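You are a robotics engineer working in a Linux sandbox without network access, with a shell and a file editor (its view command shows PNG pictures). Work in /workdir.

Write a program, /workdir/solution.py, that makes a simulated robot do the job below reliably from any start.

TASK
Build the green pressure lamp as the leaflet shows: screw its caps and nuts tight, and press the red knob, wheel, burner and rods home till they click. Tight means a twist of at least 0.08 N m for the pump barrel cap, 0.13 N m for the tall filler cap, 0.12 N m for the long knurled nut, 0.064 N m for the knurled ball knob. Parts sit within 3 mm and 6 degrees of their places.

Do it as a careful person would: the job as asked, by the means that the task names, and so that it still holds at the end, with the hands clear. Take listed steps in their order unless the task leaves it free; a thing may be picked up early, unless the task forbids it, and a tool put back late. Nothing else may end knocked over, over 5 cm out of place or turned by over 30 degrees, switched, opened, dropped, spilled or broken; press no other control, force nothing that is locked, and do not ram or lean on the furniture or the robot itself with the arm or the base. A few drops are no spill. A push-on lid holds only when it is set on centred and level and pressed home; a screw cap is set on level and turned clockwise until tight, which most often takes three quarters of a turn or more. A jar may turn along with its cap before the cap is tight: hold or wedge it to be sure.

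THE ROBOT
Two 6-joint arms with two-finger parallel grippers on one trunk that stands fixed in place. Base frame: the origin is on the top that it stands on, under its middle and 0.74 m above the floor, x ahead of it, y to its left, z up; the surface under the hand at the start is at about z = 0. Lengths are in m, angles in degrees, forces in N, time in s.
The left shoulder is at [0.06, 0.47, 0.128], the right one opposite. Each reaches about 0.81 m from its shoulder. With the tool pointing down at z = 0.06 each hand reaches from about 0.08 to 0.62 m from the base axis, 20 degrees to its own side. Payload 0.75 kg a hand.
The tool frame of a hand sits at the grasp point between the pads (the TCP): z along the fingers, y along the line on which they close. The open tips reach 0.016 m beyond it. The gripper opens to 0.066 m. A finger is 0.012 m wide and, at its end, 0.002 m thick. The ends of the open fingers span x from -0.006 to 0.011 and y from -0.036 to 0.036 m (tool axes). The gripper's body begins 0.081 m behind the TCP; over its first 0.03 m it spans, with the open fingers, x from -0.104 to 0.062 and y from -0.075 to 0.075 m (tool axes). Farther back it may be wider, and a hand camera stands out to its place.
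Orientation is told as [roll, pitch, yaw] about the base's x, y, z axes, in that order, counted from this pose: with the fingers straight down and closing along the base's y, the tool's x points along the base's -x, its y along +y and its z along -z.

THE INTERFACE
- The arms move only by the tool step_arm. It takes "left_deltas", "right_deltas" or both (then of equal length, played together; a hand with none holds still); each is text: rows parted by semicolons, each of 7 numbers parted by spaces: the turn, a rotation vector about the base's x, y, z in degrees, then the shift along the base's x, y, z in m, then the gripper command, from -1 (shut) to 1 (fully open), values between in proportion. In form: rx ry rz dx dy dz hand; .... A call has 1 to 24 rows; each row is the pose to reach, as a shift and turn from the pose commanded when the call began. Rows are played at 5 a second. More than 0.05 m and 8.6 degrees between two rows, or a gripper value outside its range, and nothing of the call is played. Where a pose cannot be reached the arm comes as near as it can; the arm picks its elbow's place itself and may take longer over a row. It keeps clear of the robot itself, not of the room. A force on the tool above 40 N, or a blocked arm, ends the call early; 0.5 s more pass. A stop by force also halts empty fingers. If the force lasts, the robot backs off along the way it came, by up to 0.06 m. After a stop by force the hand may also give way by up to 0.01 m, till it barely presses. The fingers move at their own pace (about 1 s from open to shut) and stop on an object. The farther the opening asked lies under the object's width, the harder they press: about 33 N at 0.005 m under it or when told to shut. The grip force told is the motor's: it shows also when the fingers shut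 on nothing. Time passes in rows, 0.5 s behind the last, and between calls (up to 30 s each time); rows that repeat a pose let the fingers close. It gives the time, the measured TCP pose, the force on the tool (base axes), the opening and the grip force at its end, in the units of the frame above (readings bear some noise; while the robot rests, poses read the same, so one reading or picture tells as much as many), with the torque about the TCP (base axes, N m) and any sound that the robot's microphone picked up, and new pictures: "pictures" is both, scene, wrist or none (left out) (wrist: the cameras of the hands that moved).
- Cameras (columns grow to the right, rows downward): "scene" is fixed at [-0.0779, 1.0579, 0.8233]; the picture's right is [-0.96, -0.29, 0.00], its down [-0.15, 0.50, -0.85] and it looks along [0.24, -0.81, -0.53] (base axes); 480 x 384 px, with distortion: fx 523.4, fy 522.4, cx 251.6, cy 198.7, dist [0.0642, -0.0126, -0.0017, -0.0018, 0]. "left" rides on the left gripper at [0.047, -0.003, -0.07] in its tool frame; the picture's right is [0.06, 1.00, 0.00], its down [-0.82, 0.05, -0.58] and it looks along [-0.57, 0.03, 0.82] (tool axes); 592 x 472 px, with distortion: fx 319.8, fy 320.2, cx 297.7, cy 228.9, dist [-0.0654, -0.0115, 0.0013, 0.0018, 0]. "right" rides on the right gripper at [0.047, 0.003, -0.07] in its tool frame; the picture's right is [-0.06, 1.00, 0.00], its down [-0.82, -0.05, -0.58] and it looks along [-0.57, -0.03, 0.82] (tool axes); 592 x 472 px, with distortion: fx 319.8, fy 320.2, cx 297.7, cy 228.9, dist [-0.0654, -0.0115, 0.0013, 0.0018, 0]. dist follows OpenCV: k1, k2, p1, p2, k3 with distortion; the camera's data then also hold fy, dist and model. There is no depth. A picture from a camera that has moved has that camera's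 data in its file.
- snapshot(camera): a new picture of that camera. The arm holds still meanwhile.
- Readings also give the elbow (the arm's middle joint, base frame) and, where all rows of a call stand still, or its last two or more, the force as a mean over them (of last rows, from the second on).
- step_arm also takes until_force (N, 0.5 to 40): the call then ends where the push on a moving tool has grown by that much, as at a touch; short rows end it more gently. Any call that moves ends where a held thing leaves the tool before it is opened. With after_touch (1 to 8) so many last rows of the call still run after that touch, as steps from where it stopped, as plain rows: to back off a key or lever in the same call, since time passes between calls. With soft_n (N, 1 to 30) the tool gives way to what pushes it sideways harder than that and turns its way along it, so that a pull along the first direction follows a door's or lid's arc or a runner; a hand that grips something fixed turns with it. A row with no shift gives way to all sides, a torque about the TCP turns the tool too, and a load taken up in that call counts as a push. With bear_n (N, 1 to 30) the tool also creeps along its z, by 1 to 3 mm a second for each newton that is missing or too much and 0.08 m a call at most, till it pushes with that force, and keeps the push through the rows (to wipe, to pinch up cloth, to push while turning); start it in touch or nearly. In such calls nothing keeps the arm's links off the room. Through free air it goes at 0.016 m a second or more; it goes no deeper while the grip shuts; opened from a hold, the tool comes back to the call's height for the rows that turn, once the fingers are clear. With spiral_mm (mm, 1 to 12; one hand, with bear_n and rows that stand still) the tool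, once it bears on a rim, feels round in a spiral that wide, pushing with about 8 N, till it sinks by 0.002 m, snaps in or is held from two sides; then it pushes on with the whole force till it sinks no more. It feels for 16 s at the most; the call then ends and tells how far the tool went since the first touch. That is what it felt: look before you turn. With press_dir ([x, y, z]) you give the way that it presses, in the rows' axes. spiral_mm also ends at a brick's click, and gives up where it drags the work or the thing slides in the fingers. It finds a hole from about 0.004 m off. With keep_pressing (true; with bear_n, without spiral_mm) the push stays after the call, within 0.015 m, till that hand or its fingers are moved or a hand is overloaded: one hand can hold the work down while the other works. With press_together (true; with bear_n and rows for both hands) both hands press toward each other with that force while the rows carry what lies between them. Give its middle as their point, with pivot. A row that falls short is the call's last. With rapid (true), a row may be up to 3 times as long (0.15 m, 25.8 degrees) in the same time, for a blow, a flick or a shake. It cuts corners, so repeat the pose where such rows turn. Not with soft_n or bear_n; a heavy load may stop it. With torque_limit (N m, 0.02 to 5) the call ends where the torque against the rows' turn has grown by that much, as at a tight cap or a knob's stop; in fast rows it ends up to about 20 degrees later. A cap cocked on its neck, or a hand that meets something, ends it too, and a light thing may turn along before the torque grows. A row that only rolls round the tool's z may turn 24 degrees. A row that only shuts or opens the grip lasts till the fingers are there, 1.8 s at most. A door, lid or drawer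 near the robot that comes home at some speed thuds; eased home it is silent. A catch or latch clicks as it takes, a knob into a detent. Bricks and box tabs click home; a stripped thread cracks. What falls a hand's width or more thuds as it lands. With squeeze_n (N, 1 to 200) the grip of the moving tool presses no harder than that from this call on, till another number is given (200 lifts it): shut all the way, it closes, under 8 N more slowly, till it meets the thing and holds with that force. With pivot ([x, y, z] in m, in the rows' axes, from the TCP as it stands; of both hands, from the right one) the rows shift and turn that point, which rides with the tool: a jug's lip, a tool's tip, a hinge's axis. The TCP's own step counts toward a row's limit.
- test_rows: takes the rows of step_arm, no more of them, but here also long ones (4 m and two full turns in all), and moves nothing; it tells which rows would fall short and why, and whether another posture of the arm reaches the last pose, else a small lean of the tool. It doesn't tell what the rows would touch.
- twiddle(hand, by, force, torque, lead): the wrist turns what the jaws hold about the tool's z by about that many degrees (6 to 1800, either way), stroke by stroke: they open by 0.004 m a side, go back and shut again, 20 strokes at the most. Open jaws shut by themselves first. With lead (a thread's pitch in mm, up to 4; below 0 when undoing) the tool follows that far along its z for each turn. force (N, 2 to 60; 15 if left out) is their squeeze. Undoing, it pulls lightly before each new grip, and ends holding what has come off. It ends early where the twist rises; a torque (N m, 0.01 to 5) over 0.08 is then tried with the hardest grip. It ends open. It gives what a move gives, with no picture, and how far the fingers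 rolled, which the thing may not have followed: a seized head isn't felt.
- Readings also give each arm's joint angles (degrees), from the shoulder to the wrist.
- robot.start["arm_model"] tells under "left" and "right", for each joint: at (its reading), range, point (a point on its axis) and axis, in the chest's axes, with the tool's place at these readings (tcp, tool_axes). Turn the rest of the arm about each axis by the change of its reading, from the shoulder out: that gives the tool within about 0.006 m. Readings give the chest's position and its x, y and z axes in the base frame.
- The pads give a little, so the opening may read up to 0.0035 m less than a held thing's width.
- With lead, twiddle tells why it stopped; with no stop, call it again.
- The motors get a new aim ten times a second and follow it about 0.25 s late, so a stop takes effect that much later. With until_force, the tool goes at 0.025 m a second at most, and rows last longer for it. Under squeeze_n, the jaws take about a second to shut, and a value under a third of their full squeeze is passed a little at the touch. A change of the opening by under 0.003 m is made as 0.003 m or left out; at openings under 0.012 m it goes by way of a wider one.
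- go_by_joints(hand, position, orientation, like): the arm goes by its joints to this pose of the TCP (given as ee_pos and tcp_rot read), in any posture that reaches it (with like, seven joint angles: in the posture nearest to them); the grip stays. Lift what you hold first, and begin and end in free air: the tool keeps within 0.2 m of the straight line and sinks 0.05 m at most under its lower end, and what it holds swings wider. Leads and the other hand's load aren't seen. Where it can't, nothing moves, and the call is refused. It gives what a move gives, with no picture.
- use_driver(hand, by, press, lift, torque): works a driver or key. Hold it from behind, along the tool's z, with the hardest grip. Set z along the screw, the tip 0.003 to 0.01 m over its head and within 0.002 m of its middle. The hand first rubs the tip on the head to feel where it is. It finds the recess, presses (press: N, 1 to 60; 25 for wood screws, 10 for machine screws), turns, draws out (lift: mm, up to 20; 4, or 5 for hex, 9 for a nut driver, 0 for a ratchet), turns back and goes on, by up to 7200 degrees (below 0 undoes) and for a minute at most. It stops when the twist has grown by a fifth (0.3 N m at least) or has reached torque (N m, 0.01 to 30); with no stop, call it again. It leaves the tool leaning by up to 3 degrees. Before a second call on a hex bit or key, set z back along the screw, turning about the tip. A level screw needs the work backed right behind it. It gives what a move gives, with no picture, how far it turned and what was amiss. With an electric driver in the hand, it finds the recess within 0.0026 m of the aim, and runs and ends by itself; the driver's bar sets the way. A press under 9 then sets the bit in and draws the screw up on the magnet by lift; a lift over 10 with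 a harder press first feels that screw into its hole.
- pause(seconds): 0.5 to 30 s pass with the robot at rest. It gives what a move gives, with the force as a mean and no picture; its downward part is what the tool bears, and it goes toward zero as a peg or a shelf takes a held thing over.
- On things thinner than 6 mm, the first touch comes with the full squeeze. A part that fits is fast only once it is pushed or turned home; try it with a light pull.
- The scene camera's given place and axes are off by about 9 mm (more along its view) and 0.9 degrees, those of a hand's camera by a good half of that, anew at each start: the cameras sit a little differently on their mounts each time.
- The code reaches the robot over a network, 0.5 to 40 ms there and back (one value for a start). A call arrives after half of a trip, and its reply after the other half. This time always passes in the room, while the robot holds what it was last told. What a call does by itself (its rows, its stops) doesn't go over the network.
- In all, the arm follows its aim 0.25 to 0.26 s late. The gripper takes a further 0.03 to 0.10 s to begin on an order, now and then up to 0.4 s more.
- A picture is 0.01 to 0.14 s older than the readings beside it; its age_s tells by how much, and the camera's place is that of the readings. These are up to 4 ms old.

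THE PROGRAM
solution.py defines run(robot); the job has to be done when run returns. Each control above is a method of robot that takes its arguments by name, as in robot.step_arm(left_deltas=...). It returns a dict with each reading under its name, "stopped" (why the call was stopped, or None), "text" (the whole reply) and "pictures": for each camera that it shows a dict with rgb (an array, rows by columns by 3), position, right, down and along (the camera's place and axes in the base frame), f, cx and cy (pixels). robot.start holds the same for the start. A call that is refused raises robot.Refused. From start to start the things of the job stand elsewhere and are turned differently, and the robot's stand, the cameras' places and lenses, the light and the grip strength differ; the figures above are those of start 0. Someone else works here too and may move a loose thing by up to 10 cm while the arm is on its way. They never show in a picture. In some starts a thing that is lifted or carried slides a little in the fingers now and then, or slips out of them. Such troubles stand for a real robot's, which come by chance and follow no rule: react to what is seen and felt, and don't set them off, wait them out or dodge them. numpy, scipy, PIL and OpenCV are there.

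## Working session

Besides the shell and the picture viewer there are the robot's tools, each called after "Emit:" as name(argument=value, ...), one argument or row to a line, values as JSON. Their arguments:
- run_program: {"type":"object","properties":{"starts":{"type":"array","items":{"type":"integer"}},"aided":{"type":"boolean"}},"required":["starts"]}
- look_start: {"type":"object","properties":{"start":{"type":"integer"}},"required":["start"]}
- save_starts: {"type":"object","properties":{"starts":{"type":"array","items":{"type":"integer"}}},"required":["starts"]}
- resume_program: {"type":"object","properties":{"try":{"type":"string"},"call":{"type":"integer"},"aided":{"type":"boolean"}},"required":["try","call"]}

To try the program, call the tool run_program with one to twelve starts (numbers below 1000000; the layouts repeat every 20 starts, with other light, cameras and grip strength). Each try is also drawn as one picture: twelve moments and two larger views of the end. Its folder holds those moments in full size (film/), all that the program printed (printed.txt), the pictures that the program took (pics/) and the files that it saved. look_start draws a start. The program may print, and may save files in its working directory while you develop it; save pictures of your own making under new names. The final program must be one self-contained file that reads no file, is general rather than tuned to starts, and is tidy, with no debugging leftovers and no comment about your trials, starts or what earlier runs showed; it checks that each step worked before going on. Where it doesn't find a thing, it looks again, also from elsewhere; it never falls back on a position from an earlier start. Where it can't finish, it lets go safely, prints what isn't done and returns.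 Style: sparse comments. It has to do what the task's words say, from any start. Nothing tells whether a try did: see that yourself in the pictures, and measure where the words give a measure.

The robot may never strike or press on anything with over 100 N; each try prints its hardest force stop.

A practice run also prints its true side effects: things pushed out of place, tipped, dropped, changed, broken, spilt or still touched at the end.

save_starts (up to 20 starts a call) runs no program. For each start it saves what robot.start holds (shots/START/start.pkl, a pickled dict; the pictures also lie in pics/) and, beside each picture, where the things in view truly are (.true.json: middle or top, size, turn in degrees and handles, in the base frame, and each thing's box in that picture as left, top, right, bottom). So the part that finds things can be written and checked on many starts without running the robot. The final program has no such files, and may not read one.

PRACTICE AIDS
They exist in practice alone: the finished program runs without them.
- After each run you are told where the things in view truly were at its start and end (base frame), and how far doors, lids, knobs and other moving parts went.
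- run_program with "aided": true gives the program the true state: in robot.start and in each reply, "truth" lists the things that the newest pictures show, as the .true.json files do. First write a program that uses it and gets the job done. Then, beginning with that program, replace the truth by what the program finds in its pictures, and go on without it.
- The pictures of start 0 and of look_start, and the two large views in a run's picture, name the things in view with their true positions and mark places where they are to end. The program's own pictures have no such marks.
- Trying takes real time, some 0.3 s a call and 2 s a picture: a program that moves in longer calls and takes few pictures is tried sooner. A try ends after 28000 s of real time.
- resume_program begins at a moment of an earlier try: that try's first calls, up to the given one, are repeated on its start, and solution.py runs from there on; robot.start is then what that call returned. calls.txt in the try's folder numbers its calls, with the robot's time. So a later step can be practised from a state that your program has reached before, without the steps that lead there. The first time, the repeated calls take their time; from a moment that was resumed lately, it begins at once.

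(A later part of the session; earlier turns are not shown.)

```bash
cd /workdir/dev; cat p7_plan.py p8_survey.py
```

```text
# ---------------------------------------------------------------- planning

LEAFLET = np.array([(0.255 + 0.65 * z, y, z) for y in np.arange(-0.2, 0.221, 0.03) for z in np.arange(0, 0.25, 0.03)])
HAND_CLOUD = np.vstack([hull.cloud(15 * MM) for hull in HAND])
STRAIN = np.array([1.0, 1.0, 0.8, 0.5, 0.4, 0.25])
REST = np.array([-20, -15, 75, 0, 105, 0]) * DEG
WIDE = 15 * MM


def floor(P):
    """The height of the board, of the table, or of the clutter that may lie at the board's ends."""
    x, y = P[..., 0], np.abs(P[..., 1])
    return np.where(y > 0.45, 0.08, np.where((np.abs(x - 0.03) < 0.162) & (y < 0.413), BOARD_TOP * MM, 0))


def strain(Q):
    """How near the joints are to their limits, from 0 upward; infinite beyond them."""
    room = np.nan_to_num(np.minimum(Q - LIMITS[0], LIMITS[1] - Q), nan=-1)
    stretch = 5 * np.exp(-np.abs(Q[..., 2] - LIMITS[0, 2]) / (13 * DEG))
    return np.where(room.min(-1) > 0, np.exp(-np.abs(room) / (10 * DEG)).sum(-1) + stretch, np.inf)


def between(A, B, pitch=4 * MM):
    """Poses along the straight line from A to B."""
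    d = gap(B, A)
    return np.array([nudge(A, d * s) for s in np.linspace(0, 1, 2 + int(max(norm(d[:3]), 0.1 * norm(d[3:])) / pitch))])


class Room:
    """What one arm has to keep clear of, as points with radii."""

    def __init__(self, arm, skip=(), close=(), postures=()):
        """The things in close may be come near to; postures are those that the other arm is going to take."""
        self.arm, other = arm, arm.other
        foot = apply(arm.base, -arm.shoulder)
        groups = [(LEAFLET, 0.02), (np.linspace(foot, foot + 0.7 * Z, 24), 0.055)]
        groups += [(apply(t.T, t.cloud), 0) for t in arm.world.things.values() if t not in (*skip, *close, arm.held)]
        for q in [other.q] * (other not in skip) + list(postures):
            T, joints = other.posed(q)
            groups += [(apply(T, HAND_CLOUD), 0.01), *[(apply(T @ t.local, t.cloud[::2]), 0.003) for t in other.fingers],
                       (np.linspace(joints[1:3], joints[2:4], 12).reshape(-1, 3), 0.055)]
        self.strict = sum(len(points) for points, _ in groups)
        groups += [(apply(t.T, t.cloud), 0) for t in close]
        self.points = np.vstack([points for points, _ in groups]).astype(np.float32)
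        self.radii = np.concatenate([np.full(len(points), radius) for points, radius in groups])
        self.tree = cKDTree(self.points)

    def margins(self, Q, opening, load=None):
        """How far the hand and its load (points in the tool's axes) stay clear at each posture."""
        margins = np.full(len(Q), -1.0)
        valid = np.flatnonzero(np.isfinite(strain(Q)))
        for k in np.array_split(valid, len(valid) // 24 + 1) if len(valid) else ():
            margins[k] = self.measure(*self.arm.posed(Q[k]), opening, load)
        return margins

    def measure(self, T, joints, opening, load):
        t, R = T[:, None, :3, 3], T[:, :3, :3]
        corners = np.vstack([h.corners for h in HAND] +
                            [h.corners + side * Y * opening / 2 for side in (-1, 1) for h in FINGERS[side]])
        corners = corners @ R.swapaxes(1, 2) + t
        out = corners[..., 2] - floor(corners)
        out[:, -32:] += 4 * MM * (out[:, -32:] > 1.2 * MM) * (self.strict < len(self.points))
        out = np.minimum(out.min(1), 0.04)
        out = np.minimum.reduce([out, joints[:, 2, 1] + 0.53, joints[:, 3, 2] - 0.07, 0.21 - joints[:, 3, 0]])
        near = np.flatnonzero(((self.points > corners.min((0, 1)) - 0.08) & (self.points < corners.max((0, 1)) + 0.08)).all(1))
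        local = (self.points[near] - t.astype(np.float32)) @ R.astype(np.float32)
        local[..., 1] = np.abs(local[..., 1])
        pose, k = np.nonzero((np.abs(local + np.float32([0.02, 0, 0.11])) < np.float32([0.15, 0.13, 0.17])).all(2))
        p, k = local[pose, k], near[k]
        far = np.minimum.reduce([(hull.planes[:, :3] @ (p - shift).T + hull.planes[:, 3:]).max(0) - spare
                                 for hulls, shift, spare in ((HAND, 0, 3 * MM), (FINGERS[1], Y * opening / 2, 0))
                                 for hull in hulls]) - self.radii[k]
        np.minimum.at(out, pose, far + 5 * MM * (k >= self.strict) * (far > 0.7 * MM))
        links = np.linspace(joints[:, 2], joints[:, 3], 6, axis=1)
        groups = [(links, 0.045)] + ([] if load is None else [(load @ R.swapaxes(1, 2) + t, 0)])
        for points, radius in groups:
            far, k = self.tree.query(points, distance_upper_bound=radius + 0.05)
            far = np.minimum(far - self.radii[k % len(self.radii)], points[..., 2] - floor(points))
            out = np.minimum(out, far.min(1) - radius)
        return out

    def route(self, goal, opening):
        """A clear joint path from where the arm is: two random trees grow until they meet, then corners are cut."""
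        arm = self.arm
        load = None if arm.held is None else apply(arm.held.local, arm.held.outline)
        ends = np.array([arm.q.clip(LIMITS[0] + 1e-3, LIMITS[1] - 1e-3), goal])
        tight, tips = self.margins(ends, opening, load), arm.posed(ends)[0][:, :3, 3]

        def leg(a, b):
            """The straight way from a toward b, as far as it is clear; near the ends it may be as tight as they are."""
            Q = np.linspace(a, b, 2 + int(norm((b - a) * [0.7, 0.7, 0.5, 0.3, 0.3, 0.12]) / 0.008))
            away = norm(arm.posed(Q)[0][:, None, :3, 3] - tips, axis=2)
            need = np.minimum((tight - 1.5 * MM + 0.2 * np.maximum(away - 2 * tight, 0)).min(1), WIDE)
            for k in range(1, len(Q), 12):
                blocked = np.flatnonzero(self.margins(Q[k:k + 12], opening, load) < need[k:k + 12])
                if len(blocked):
                    return Q[:max(k + blocked[0] - 1, 1)]
            return Q

        def grow(tree, target):
            branch = min(tree, key=lambda branch: norm((branch[-1] - target) * STRAIN))
            tree.append(np.r_[branch, leg(branch[-1], target)[1:]])
            return tree[-1][-1]

        trees = [[q[None]] for q in ends]
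        for n, target in enumerate([goal, *self.samples(ends, 500)]):
            target = grow(trees[n % 2], target)
            if np.allclose(grow(trees[1 - n % 2], target), target):
                break
        else:
            raise Trouble(f'the {arm.side} arm finds no clear way')
        path = np.r_[trees[0][-1], trees[1][-1][-2::-1]]
        for _ in range(40 * (n > 0)):
            i, j = np.sort(RANDOM.integers(-5, len(path) + 5, 2).clip(0, len(path) - 1))
            cut = leg(path[i], path[j])
            if np.allclose(cut[-1], path[j]) and len(cut) <= j - i:
                path = np.r_[path[:i], cut, path[j + 1:]]
        return path

    def samples(self, ends, count):
        """Random postures between and round the ends, ever more widely strewn."""
        wild = np.linspace(0.4, 1.5, count)[:, None]
        Q = ends[0] + RANDOM.uniform(-0.5, 1.5, (count, 1)).clip(0, 1) * (ends[1] - ends[0])
        T = self.arm.posed(Q)[0]
        T[:, :3, 3] += wild * (RANDOM.normal((0, 0, 0.1), 0.08, (count, 3)) - 0.05 * T[:, :3, 2])
        moved = self.arm.solve(T)
        Q = Q + wild * RANDOM.normal([0, -20, -5, 0, 0, 0], [20, 15, 15, 8, 15, 15], Q.shape) * DEG
        Q = np.where(np.isfinite(strain(moved))[:, None] & (RANDOM.random((count, 1)) < 0.7), moved, Q)
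        return Q[np.isfinite(strain(Q))]


def travel(arm, goal, opening=None):
    """Goes to a posture through free air."""
    path = Room(arm).route(goal, max(arm.opening, opening or 0))
    path[0] = arm.q
    if opening is not None:
        arm.hand = 2 * opening / OPEN - 1
    if not arm.follow(path, 30 * MM if arm.held is None else 24 * MM, True):
        raise Trouble(f'the {arm.side} arm was stopped on its way')
    if not arm.sure and Room(arm).margins(arm.q[None], arm.opening)[0] > 12 * MM:
        arm.anchor()


def park(arm):
    travel(arm, REST * [1 if arm.side == 'left' else -1, 1, 1, 1, 1, 1], OPEN)


def line(arm, goal, stride=15 * MM):
    """Moves the tool straight to a pose."""
    Q = arm.solve(between(arm.T, goal))
    if not np.isfinite(Q).all() or np.abs(np.diff(Q, axis=0)).max() > 20 * DEG:
        raise Trouble(f'the {arm.side} arm cannot reach that far')
    if not arm.follow(Q - Q[0] + arm.q, stride):
        raise Trouble(f'the {arm.side} arm was stopped')


def withdraw(arm):
    """Draws the open hand out from between the parts, upward or back along the fingers."""
    room, back, choices = Room(arm), -arm.T[:3, 2], []
    for way, length in itertools.product((Z, unit(Z + back), back), (0.03, 0.045, 0.06, 0.08)):
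        goal = shifted(arm.T, way * length)
        margins = room.margins(arm.solve(between(arm.T, goal)), arm.opening)
        choices.append((min(margins[-1], WIDE) + 5 * min(margins.min() - margins[0], 0) - 0.03 * length, goal))
    line(arm, max(choices, key=lambda choice: choice[0])[1])


def creep(arm, goal, point):
    """One small move to the goal, minding most where a point of the tool gets to, and sparing joints that would
    have to turn back. Returns whether there was anything to gain."""
    weight = 1 / np.r_[0.15 * MM, 0.15 * MM, 0.5 * MM, 0.4 * DEG, 0.4 * DEG, 0.4 * DEG]
    e = weight * gap(goal @ frame(point), arm.T @ frame(point))
    J = weight[:, None] * lever(-arm.T[:3, :3] @ point) @ np.kron(np.eye(2), arm.base[:3, :3]) @ arm.J
    least, best = e @ e - 3, None
    for free in np.array(list(itertools.product((0, 1), repeat=6))[1:]):
        dq = np.linalg.solve((J * free).T @ (J * free) + np.eye(6) / DEG ** 2, (J * free).T @ e)
        cost = norm(J @ dq - e) ** 2 + free @ ((np.sign(dq) != arm.slack) * [2, 30, 15, 2, 3, 1] + 0.2)
        if cost < least:
            least, best = cost, dq
    say('     creep', e / weight / np.r_[[MM] * 3, [DEG] * 3], None if best is None else best / DEG, arm.slack, arm.force)  #D
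    if best is not None and not arm.follow(np.array([arm.q, arm.q + best]), 4 * MM):
        raise Trouble(f'the {arm.side} arm was stopped')
    return best is not None


def above(arm, goal, point):
    return apply(arm.T, point)[2] - apply(goal, point)[2]


def steer(arm, goal, point, steps=4, spare=1.2 * MM):
    """Creeps to the goal; the tool may stay under it by spare."""
    for _ in range(steps):
        height = above(arm, goal, point)
        if not creep(arm, shifted(goal, np.clip(height, -spare, 0) * Z), point):
            break


def lower(arm, goal, point):
    """Creeps down the upright line to the goal, or until the tool meets something; returns how far it fell short."""
    calm = max(arm.force[2], 3.0)
    for _ in range(60):
        height = above(arm, goal, point)
        stride = min(height, 2.5 * MM) if height < 9 * MM else min(height - 6.5 * MM, 10 * MM)
        if height < 0.7 * MM or not creep(arm, shifted(goal, (height - stride) * Z), point):
            break
        if height - above(arm, goal, point) > 0.7 * stride:
            calm = min(max(arm.force[2], 2.0), calm + 1.5)
        if arm.force[2] > calm + 6:
            break
    return above(arm, goal, point)


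def sights(arm, target, distances, slopes):
    """Postures from which the camera sees the target clear of the fingers, with each one's line of sight."""
    grid = itertools.product(np.arange(0, 360, 15.0), slopes, (0, -35, 35, -70, 70, -110, 110), distances)
    way, slope, roll, far = (np.array(list(grid)) * [DEG, DEG, DEG, 1]).T
    V = spins(Z, way) @ spins(Y, np.pi / 2 + slope)
    R = V @ spins(Z, roll) @ rot(Y * 17 * DEG)
    Q = arm.solve(frames(target - far[:, None] * V[:, :, 2] - R @ arm.mount[:3, 3], R))
    k = np.isfinite(strain(Q))
    return Q[k], V[k, :, 2], far[k], roll[k]


def visit(arm, Q, cost, suits=None):
    """Goes to the cheapest of the postures Q that is clear and suits."""
    room = Room(arm)
    order = np.argsort(cost + 0.6 * strain(Q) + 0.15 * norm((Q - arm.q) * STRAIN, axis=1))[:1200]
    for k in np.array_split(order, len(order) // 24 + 1):
        for i in k[room.margins(Q[k], OPEN) > WIDE + 8 * MM]:
            if suits is None or suits(i):
                return travel(arm, Q[i], OPEN)
    raise Trouble(f'the {arm.side} arm finds no place to look from')


def aim(arm, target, way, slope, far):
    """Points the camera at the target, as nearly as it can along that heading and slope (degrees)."""
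    Q, lines, distance, roll = sights(arm, target, far * np.array([0.85, 1, 1.2]), slope + np.array([-24, -12, 0, 10]))
    wish = heading(way * DEG) * np.cos(slope * DEG) - Z * np.sin(slope * DEG)
    visit(arm, Q, 2 * norm(lines - wish, axis=1) + 2 * np.abs(distance / far - 1) + 0.3 * np.abs(roll))


# ---------------------------------------------------------------- looking round

SURVEY = [('left', (-30, 170), -30, 65), ('left', (0, 260), -80, 55), ('left', (-150, -40), -80, 55),
          ('right', (-140, -110), 70, 65), ('right', (-160, -240), 100, 70), ('right', (-20, -150), 100, 65),
          ('right', (40, -160), 30, 62), ('right', (110, -300), 0, 58), ('right', (-30, -320), 20, 70),
          ('right', (-50, -320), -40, 60), ('right', (40, -350), -50, 65)]


def look(arm):
    """Takes a picture and places it by what stands firm."""
    view = arm.world.snap(arm)
    view.placed = arm.world.register(view)
    return view


def get_bearings(world):
    tank, views = world.put('tank', spot(0, 0, BOARD_TOP), spread([0.7, 0.7, 0.1], [0.1, 0.1, 1])), []
    for arm, side in ((world.left, 1), (world.right, -1)):
        for way, slope in ((-60, 55), (-40, 62), (-80, 50), (-55, 68)):
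            aim(arm, np.array([0, 0.04 * side, 0.06]), way * side, slope, 0.3)
            view = world.snap(arm)
            any(world.fit([view], arm.fingers, 0.6, spread(0.3, 0.3)) > 0.6 for _ in range(3))
            before = world.save()
            lock(world, view, 100)
            if world.register(view, [world.board, tank], 0.47):
                views.append(view)
                break
            world.load(before)
        else:
            raise Trouble('the tank is not to be seen')
    return views


def survey(world):
    """Finds the board, both arms' errors and the parts."""
    views = get_bearings(world)
    for name, T in HOMES.items():
        if name not in ZONES:
            world.put(name, T, spread([0.7, 0.7, 0.1], [0.5, 0.5, 1]))
    for side, at, way, slope in SURVEY:
        arm = getattr(world, side)
        aim(arm, np.r_[at, 15] * MM, way, slope, 0.3)
        views.append(look(arm))
    for _ in range(2):
        find(world, {name: zone for name, zone in ZONES.items() if name not in world.things}, views)


def by_nearness(world, point):
    return sorted(world.arms, key=lambda arm: norm(arm.base[:2, 3] - point[:2]))


def seek(world, step):
    """Looks for a part where it was seen last, and then ever farther from there."""
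    name, seat = step.name, step.place.pose(world)
    last = world.last_seen.get(name, frame(np.r_[np.mean(ZONES.get(name, np.zeros((2, 2))), 0) * MM, 0]))
    start, views = last[:2, 3] / MM, []
    tiles = sorted(itertools.product((-220, -20, 160), range(-400, 401, 200)), key=lambda at: norm(at - start))
    for at, half in [(start, 130), *[(tile, 110) for tile in tiles]]:
        target = np.r_[at, 15] * MM
        for turn in (-50, 50, 0):
            for arm in by_nearness(world, target):
                out = target - arm.base[:3, 3]
                with contextlib.suppress(Trouble):
                    aim(arm, target, np.arctan2(out[1], out[0]) / DEG + turn, 62, 0.28)
                    views.append(look(arm))
                    break
        find(world, {name: np.add(at, [[-half], [half]])}, views[-6:], True, [last, seat])
        if name in world.things:
            world.things[name].firm = False
            return
    raise Trouble(f'the {name} is nowhere to be seen')


def darkness(view, part, known, height):
    """How dark the part's end at this height is, between the radii of a narrow and a wide hole; 0 where unseen."""
    P = apply(part.T, [4.7 * MM * heading(a) + height * Z for a in np.arange(12) * np.pi / 6])
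    eye, uv = view.T[:3, 3], view.project(P)
    seen = view.within(uv) & (cast([part, *known, *view.hands], eye, unit(P - eye))[0] > norm(P - eye, axis=1) - 0.5 * MM)
    face = abs(unit(eye - P[0]) @ part.T[:3, 2])
    return face * (evidence(HOLE, view.tones(view.sample(view.rgb, uv[None])[0])) * seen).mean()


def inspect(world, part):
    """Looks closely at a part from two sides, and makes out which end is which."""
    views, axis, known = [], part.T[:3, 2], [t for t in world.things.values() if t is not part]
    middle, outline = apply(part.T, part.middle), apply(part.T, part.outline)

    def suits(i):
        eye = middle - far[i] * lines[i]
        return (cast(known, eye, unit(outline - eye))[0] > norm(outline - eye, axis=1) - 2 * MM).mean() > clear

    for clear, arm in itertools.product((0.85, 0.85, 0.5, 0.1), by_nearness(world, middle)):
        if len(views) < 2:
            Q, lines, far, roll = sights(arm, middle, np.array([0.13, 0.18, 0.24]) + part.sizes.max(), (28, 40, 52, 64))
            cost = 4 * np.abs(np.abs(lines @ axis) - 0.72) + 6 * far + 0.2 * np.abs(roll)
            for view in views:
                cost += 5 * np.maximum(lines @ unit(middle - view.T[:3, 3]) - 0.6, 0)
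            with contextlib.suppress(Trouble):
                visit(arm, Q, cost, suits)
                views.append(look(arm))
    ghosts = [part.at(part.T @ frame(part.middle, R) @ frame(-part.middle)) for R in (np.eye(3), rot(X * np.pi))]
    ghosts = ghosts[:1 if part.name in LARGE else 2]
    shares = [polish(ghost, views, known, spread(2, 5))[0] for ghost in ghosts]
    merits = np.array(shares) + 0.04 * np.array([ghost.T[2, 2] for ghost in ghosts])
    if part.name == 'nut':
        merits += [sum(darkness(view, ghost, known, 0) - darkness(view, ghost, known, 2 * part.middle[2]) for view in views)
                   for ghost in ghosts]
    say('  inspect', part.name, np.array(shares), merits, pose(ghosts[merits.argmax()].T))  #D
    if max(shares) < enough(part.name) - 0.08:
        world.lose(part)
        raise Trouble(f'the {part.name} is not where it was')
    T, host = ghosts[merits.argmax()].T, world.things['tank'] if middle[2] > 0.07 else world.board
    if len(part.shapes) == 1 and abs(T[2, 2]) < 0.9:
        T = T @ spot(0, 0, 0, np.arctan2(T[2, 1], T[2, 0]) / DEG)
    world.put(part.name, inv(host.T) @ T, spread(0.7, 1.5), host).firm = True
```

```bash
cd /workdir/dev; cat p9_grasp.py
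```

```text
# ---------------------------------------------------------------- the leaflet (millimetres and degrees)

class Place:
    """A pose in the frame of a host. A part gets there from above, through gates: at each, a height on its own axis
    (the mouth) meets a point of another thing. A turn by period makes no difference (0: no turn does)."""

    def __init__(self, host, local, gates, period=0):
        self.host, self.local, self.period = host, local, period
        self.gates = [(mouth * MM, guide, np.array(point) * MM) for mouth, guide, point in gates]

    def pose(self, world, part=None):
        """The place in the board's frame, turned as nearly as may be like the part."""
        T = world.things[self.host].T @ self.local
        if part is None:
            return T
        R = T[:3, :3].T @ swing(part.T[:3, 2], T[:3, 2]) @ part.T[:3, :3]
        yaw = np.arctan2(R[1, 0], R[0, 0]) / DEG
        return T @ spot(0, 0, 0, self.period * round(yaw / self.period) if self.period else yaw)

    def heights(self, world):
        """How far above the place the part meets each gate."""
        level = self.pose(world)[2, 3]
        return [apply(world.things[guide].T, point)[2] - mouth - level for mouth, guide, point in self.gates]

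    def lift(self, world):
        return max(self.heights(world)) + 18 * MM


class Grip:
    """The fingers close on width, radius away from the part's axis, and reach down to the height low."""

    def __init__(self, width, low, radius=0.0):
        self.width, self.low, self.radius = width * MM, low * MM, radius * MM

    def holds(self, arm):
        return max(self.width - 4 * MM, 0.8 * MM) < arm.opening < self.width + 3 * MM


class Step:
    """One part: where on the tank it is set down, and how much deeper it then goes: screwed to a twist,
    pressed with the fingers on a ledge, or by its own weight."""

    def __init__(self, name, at, gates, grip, period=0, deeper=0.0, twist=0.0, ledge=None):
        self.name, self.place, self.grip = name, Place('tank', spot(*at), gates, period), grip
        self.deeper, self.twist, self.ledge = deeper * MM, twist, ledge
        self.falls = bool(deeper and not twist and not ledge)

    def offset(self, world):
        """How far the part is from its final place: sideways, upward and in angle."""
        part = world.things[self.name]
        d = gap(part.T, self.place.pose(world, part))
        return norm(d[:2]), d[2] + self.deeper, norm(d[3:])

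    def rests(self, world):
        """Whether the part is set down in its place."""
        aside, height, angle = self.offset(world)
        return aside < 3 * MM and -3 * MM < height < 2.5 * MM + self.deeper * (not self.falls) and angle < 7 * DEG


PUMP, FILLER, VALVE, FEED, MIDDLE = (0, -58), (0, 58), (-58, 0), (-27, 0), (0, 0)
PISTON, JET, STEM = ('plunger', (0, 0, 64.6)), ('generator', (0, 0, 82)), ('burner', (0, 0, 156.7))
STEPS = [
    Step('plunger', (*PUMP, 28.2), [(0, 'tank', (*PUMP, 76))], Grip(5.9, 52)),
    Step('pump cap', (*PUMP, 72.7), [(0, *PISTON), (11, *PISTON), (0, 'tank', (*PUMP, 76))], Grip(27, 3.5),
         deeper=4.9, twist=0.08),
    Step('knob', (*PUMP, 87.6), [(0, *PISTON)], Grip(19.6, 3.5), deeper=1.5, ledge=Grip(0, 18.5)),
    Step('strainer', (*FILLER, 67), [(0, 'tank', (*FILLER, 79.7))], Grip(20.9, 14.5)),
    Step('wheel', (*VALVE, 78), [(0, 'tank', (*VALVE, 84))], Grip(28.3, 3.5), deeper=1.8, ledge=Grip(0, 16.8)),
    Step('filler cap', (*FILLER, 74), [(0, 'strainer', (0, 0, 20.1)), (0, 'tank', (*FILLER, 79.7))], Grip(29, 8),
         deeper=4.8, twist=0.13),
    Step('collar', (*MIDDLE, 64), [(0, 'tank', (*MIDDLE, 126)), (0, 'tank', (*MIDDLE, 92))], Grip(1.9, 32, 39.1)),
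    Step('plate', (*MIDDLE, 110.2), [(0, 'tank', (*MIDDLE, 126))], Grip(2.3, 3.8, 51.8), period=360),
    Step('baffle', (*MIDDLE, 113), [(0, 'tank', (*MIDDLE, 126))], Grip(25.7, 3.8), period=360),
    Step('generator', (*FEED, 116.2), [(0, 'tank', (*FEED, 126))], Grip(5.7, 52)),
    Step('nut', (*FEED, 120), [(0, *JET), (26, *JET), (0, 'tank', (*FEED, 129))], Grip(20.6, 13),
         deeper=4.5, twist=0.12),
    Step('burner', (*MIDDLE, 115.3), [(0, 'tank', (*MIDDLE, 123.1))], Grip(5.9, 103), period=360,
         deeper=1.7, ledge=Grip(5.9, 100)),
    *[Step(f'rod {k + 1}', (*at, 114), [(0, 'plate', (*at, 12.8))], Grip(5.9, 66), deeper=1.5, ledge=Grip(4.7, 88))
      for k, at in enumerate(BOSSES)],
    Step('globe', (*MIDDLE, 112.6), [(0, *STEM), (0, 'plate', (0, 0, 105)), (0, 'plate', (0, 0, 8.5))],
         Grip(2.6, 84, 47.8)),
    Step('ring', (*MIDDLE, 209), [(0, *STEM), (0, 'globe', (0, 0, 99))], Grip(2.1, 4, 51.8), period=90, deeper=11.7),
    Step('hood', (*MIDDLE, 205.5), [(0, *STEM), (46, *STEM)], Grip(58, 37)),
    Step('ball', (*MIDDLE, 265.6), [(0, *STEM)], Grip(25, 5), deeper=3.2, twist=0.064),
]
ROD_RACKS = [spot(*at, 12) for at in (*ROD_RACK, (-10, -255))]
RACKS = {'plunger': [HOMES['plunger']], 'burner': [HOMES['burner']], 'generator': [HOMES['generator']],
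         **{f'rod {k + 1}': ROD_RACKS for k in range(4)}}
ANCHORS = np.array([(-70, -240, 0), (-70, 160, 0), (-180, -110, 0)]) * MM


def stations(world, part, lying):
    """Free places where a part can be put down, to be taken afresh."""
    others = [t for t in world.things.values() if t is not part]
    if part.name in RACKS and not lying:
        places = [Place('board', T, [(0, 'board', (*T[:2, 3] / MM, 26))]) for T in RACKS[part.name]]
        if part.name.startswith('rod'):
            places += [step.place for step in STEPS if step.name.startswith('rod') and step.name != part.name]
        return [place for place in places if all(norm(t.T[:3, 3] - place.pose(world)[:3, 3]) > 12 * MM for t in others)]
    turns = [rot(Z * yaw * DEG) @ rot(Y * 90 * DEG) for yaw in range(0, 360, 45)] if lying else [np.eye(3)]
    cloud = (part.cloud - part.middle) @ turns[0].T
    clutter = cKDTree(np.vstack([apply(t.T, t.cloud)[:, :2] for t in others]))
    places = []
    for anchor in ANCHORS:
        spots = anchor + square(60, 10)
        room = clutter.query(spots[:, :2])[0] - norm(cloud[:, :2], axis=1).max()
        k = np.argmax(np.minimum(room, 30 * MM) - 0.15 * norm(spots - anchor, axis=1))
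        for R in turns if room[k] > 8 * MM else ():
            T = frame(spots[k] + (floor(spots[k]) - cloud[:, 2].min()) * Z - R @ part.middle, R)
            places.append(Place('board', T, [(0, 'board', T[:3, 3] / MM + 6 * Z)]))
    return places


# ---------------------------------------------------------------- choosing grasps

LEANS, TURNS = np.arange(-170, 181, 10) * DEG, np.arange(24) * 15 * DEG
PAD, AXLE = np.array([2.5, 0, 9.8]) * MM, np.array([0.5, 0, 9.8]) * MM
DEPTH, TIP, PLAY = 5.5 * MM, 5.1 * MM, 4 * MM


def grasps(grip, pad=PAD):
    """The tool's poses in the part's frame, by lean, wall and turn."""
    lean, wall, turn = np.meshgrid(LEANS, (-1, 1) if grip.radius else (0,), TURNS, indexing='ij')
    R = spins(Z, turn) @ spins(Y, np.pi - lean)
    height = grip.low + np.maximum(DEPTH * np.cos(lean) + TIP * np.abs(np.sin(lean)), 3 * MM)
    return frames(height[..., None] * Z + wall[..., None] * grip.radius * R[..., 1] - R @ pad, R)


def rate(room, T, rise, opening):
    """The cost of each tool pose, reached from rise above it; infinite where it cannot be had. Also gives the postures."""
    shape, T = T.shape[:-2], T.reshape(-1, 4, 4)
    Q = np.array([room.arm.solve(frames(T[:, :3, 3] + h * Z, T[:, :3, :3])) for h in levels(rise)])
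    cost = strain(Q).max(0) + (np.arccos(-T[:, 2, 2].clip(-1, 1)) / (45 * DEG)) ** 2 + 3 * T[:, 2, 1] ** 2
    cost[(T[:, 2, 2] > -0.15) | (np.abs(T[:, 2, 1]) > 0.6) | ~(np.ptp(Q, axis=0).max(1) < 70 * DEG)] = np.inf
    tightest = np.full(len(T), 1.0)
    for postures in Q:
        k = np.flatnonzero(np.isfinite(cost) & (tightest > 1.2 * MM))
        tightest[k] = np.minimum(tightest[k], room.margins(postures[k], opening))
    cost += np.where(tightest > 1.2 * MM, 4 * np.exp(-np.abs(tightest) / (3 * MM)), np.inf)
    return cost.reshape(shape), Q[0].reshape(*shape, 6)


def levels(rise):
    return np.linspace(0, rise, 3 + int(rise / 0.06))


def column(arm, T, rise):
    """The postures on the way up from a tool pose."""
    return list(arm.solve(np.array([shifted(T, h * Z) for h in levels(rise)])))


def headroom(grip, part):
    """How far the hand has to rise to be clear of the part."""
    return max(0.035, apply(part.T, part.cloud)[:, 2].max() - apply(part.T, Z * grip.low)[2] + 0.018)


def reaches(arm, grip, part, pad=PAD):
    """The costs and postures of all grasps of a part where it is."""
    room = Room(arm, [arm.other], [part, arm.world.board])
    return rate(room, part.T @ grasps(grip, pad), headroom(grip, part), grip.width + 2 * PLAY)


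def sweeps(cost, Q):
    """For each grasp of a cap: the cost of the best clockwise stroke that begins with it, and its angle."""
    worst, best, angle = cost, np.full(cost.shape, np.inf), np.zeros(cost.shape)
    for n in range(1, 13):
        smooth = np.abs(np.roll(Q, n, -2) - np.roll(Q, n - 1, -2)).max(-1) < 40 * DEG
        worst = np.maximum(worst, np.where(smooth, np.roll(cost, n, -1), np.inf))
        better = worst + 12 / n < best
        best, angle = np.where(better, worst + 12 / n, best), np.where(better, n * 15 * DEG, angle)
    return best, angle


class Plan:
    """The one of the grasps G that serves best both to take a part and to put it at a place."""

    def __init__(self, arm, grip, part, place, G, picks):
        world = arm.world
        self.arm, self.place, self.lift, target = arm, place, place.lift(world), place.pose(world)
        T = target @ G
        T[~np.isfinite(picks).any(-1)] = np.nan
        room = Room(arm, [arm.other, part], [part.at(target), world.board])
        puts, Q = rate(room, T, self.lift, grip.width + 1.5 * PLAY)
        link = np.where((np.subtract.outer(np.arange(24), np.arange(24)) * 15) % (place.period or 15), np.inf, 0)
        total = picks[..., None] + puts[..., None, :] + link
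        lean, wall, first, second = np.unravel_index(total.argmin(), total.shape)
        self.cost, self.grasp = total.min(), G[lean, wall, first]
        self.target = T[lean, wall, second] @ inv(self.grasp)
        self.text = '%s to %s %s cost %.1f = %.1f + %.1f lean %.0f turn %.0f>%.0f %s' % (arm.side, place.host, pose(place.local), self.cost, picks[lean, wall, first], puts[lean, wall, second], LEANS[lean] / DEG, first * 15, second * 15, (Q[lean, wall, second] / DEG).round())  #D


def plans(world, grip, part, places):
    """The feasible ways to get the part to one of the places, the cheapest first."""
    found = []
    for arm in world.arms if places else ():
        if part is arm.held:
            G = frames(np.zeros(3), spins(Z, TURNS))[None, None] @ inv(part.local)
            picks = np.where(TURNS, np.inf, 0)[None, None]
        elif part is not arm.other.held:
            G, picks = grasps(grip), reaches(arm, grip, part)[0]
        if part is not arm.other.held and np.isfinite(picks).any():
            found += [Plan(arm, grip, part, place, G, picks) for place in places]
    return sorted((plan for plan in found if np.isfinite(plan.cost)), key=lambda plan: plan.cost)


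def choose(world, step, direct=True):
    """The plan that takes the part to its place or, where no good grasp serves for that, to a station on the way."""
    part = world.things[step.name]
    found = plans(world, step.grip, part, [step.place] * direct)[:1]
    for lying, good in ((False, 9), (True, 16)):
        if any(plan.cost < good for plan in found) or (lying and part.name == 'burner'):
            break
        for plan in plans(world, step.grip, part, stations(world, part, lying)):
            world.things[step.name] = ghost = part.at(plan.target)
            onward = plans(world, step.grip, ghost, [step.place])
            world.things[step.name] = part
            plan.cost += 1 + (onward[0].cost if onward else 50)
            found.append(plan)
            if plan.cost < 12:
                break
    if not found:
        raise Trouble(f'no grasp serves for the {step.name}')
    say('  plan', step.name, min(found, key=lambda plan: plan.cost).text, 'total %.1f' % min(plan.cost for plan in found))  #D
    return min(found, key=lambda plan: plan.cost)


def watch(arm, part, poses, grasp, opening, postures):
    """Brings the idle arm to where it best sees the part, held at the poses, clear of the other arm's postures."""
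    worker, stages = arm.other, []

    def insight(eye, q, ghost, hiding):
        view = copy.copy(eye.view)
        view.T = eye.posed(q)[0] @ eye.mount
        edges = Edges(view, [ghost], hiding, 6.0)
        J = np.c_[edges.push, np.cross(edges.P - ghost.T[:3, 3], edges.push)]
        return J.T @ J * 15 / (len(J) + 40)

    def doubt(q):
        fingers = arm.bulk(q, OPEN)[:2]
        variances = [np.diag(np.linalg.inv(known + insight(arm, q, ghost, scene + fingers)))
                     for ghost, scene, known in stages]
        return np.average(np.sqrt(variances) @ np.r_[np.array([1, 1, 0.4]) / MM, np.array([0.4, 0.4, 0]) / DEG],
                          weights=weights)

    for T in poses:
        ghost, q = part.at(T), worker.solve(T @ grasp)
        scene = [t for t in arm.world.things.values() if t is not part] + [ghost] + worker.bulk(q, opening)
        stages.append((ghost, scene, np.linalg.inv(spread(2, 4)) + 0.1 * insight(worker, q, ghost, scene[:-2])))
    weights = (3, 1)[:len(poses)]
    target = np.average([apply(T, 0.7 * part.middle) for T in poses], 0, weights)
    room, tried = Room(arm, postures=postures), []
    for distances in ((0.14, 0.18, 0.24, 0.33), (0.4, 0.48)):
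        Q, _, far, roll = sights(arm, target, np.array(distances) + part.sizes.max() / 2, (14, 26, 38, 52))
        cost = 0.1 * np.abs(roll) + 0.3 * strain(Q) + 0.1 * norm((Q - arm.q) * STRAIN, axis=1)
        order = np.argsort(cost + 3 * far + RANDOM.random(len(Q)))[:900]
        for k in np.array_split(order, len(order) // 30 + 1):
            if len(tried) < 50:
                tried += [(cost[i] + doubt(Q[i]), i) for i in k[room.margins(Q[k], OPEN) > WIDE + 8 * MM]]
        if tried:
            say('  watch', len(tried), 'best %.2f' % min(tried)[0], 'own %.2f' % cost[min(tried)[1]], 'far %.2f' % far[min(tried)[1]])  #D
            return travel(arm, Q[min(tried)[1]], OPEN)
    say('  watch PARKED')  #D
    park(arm)
```

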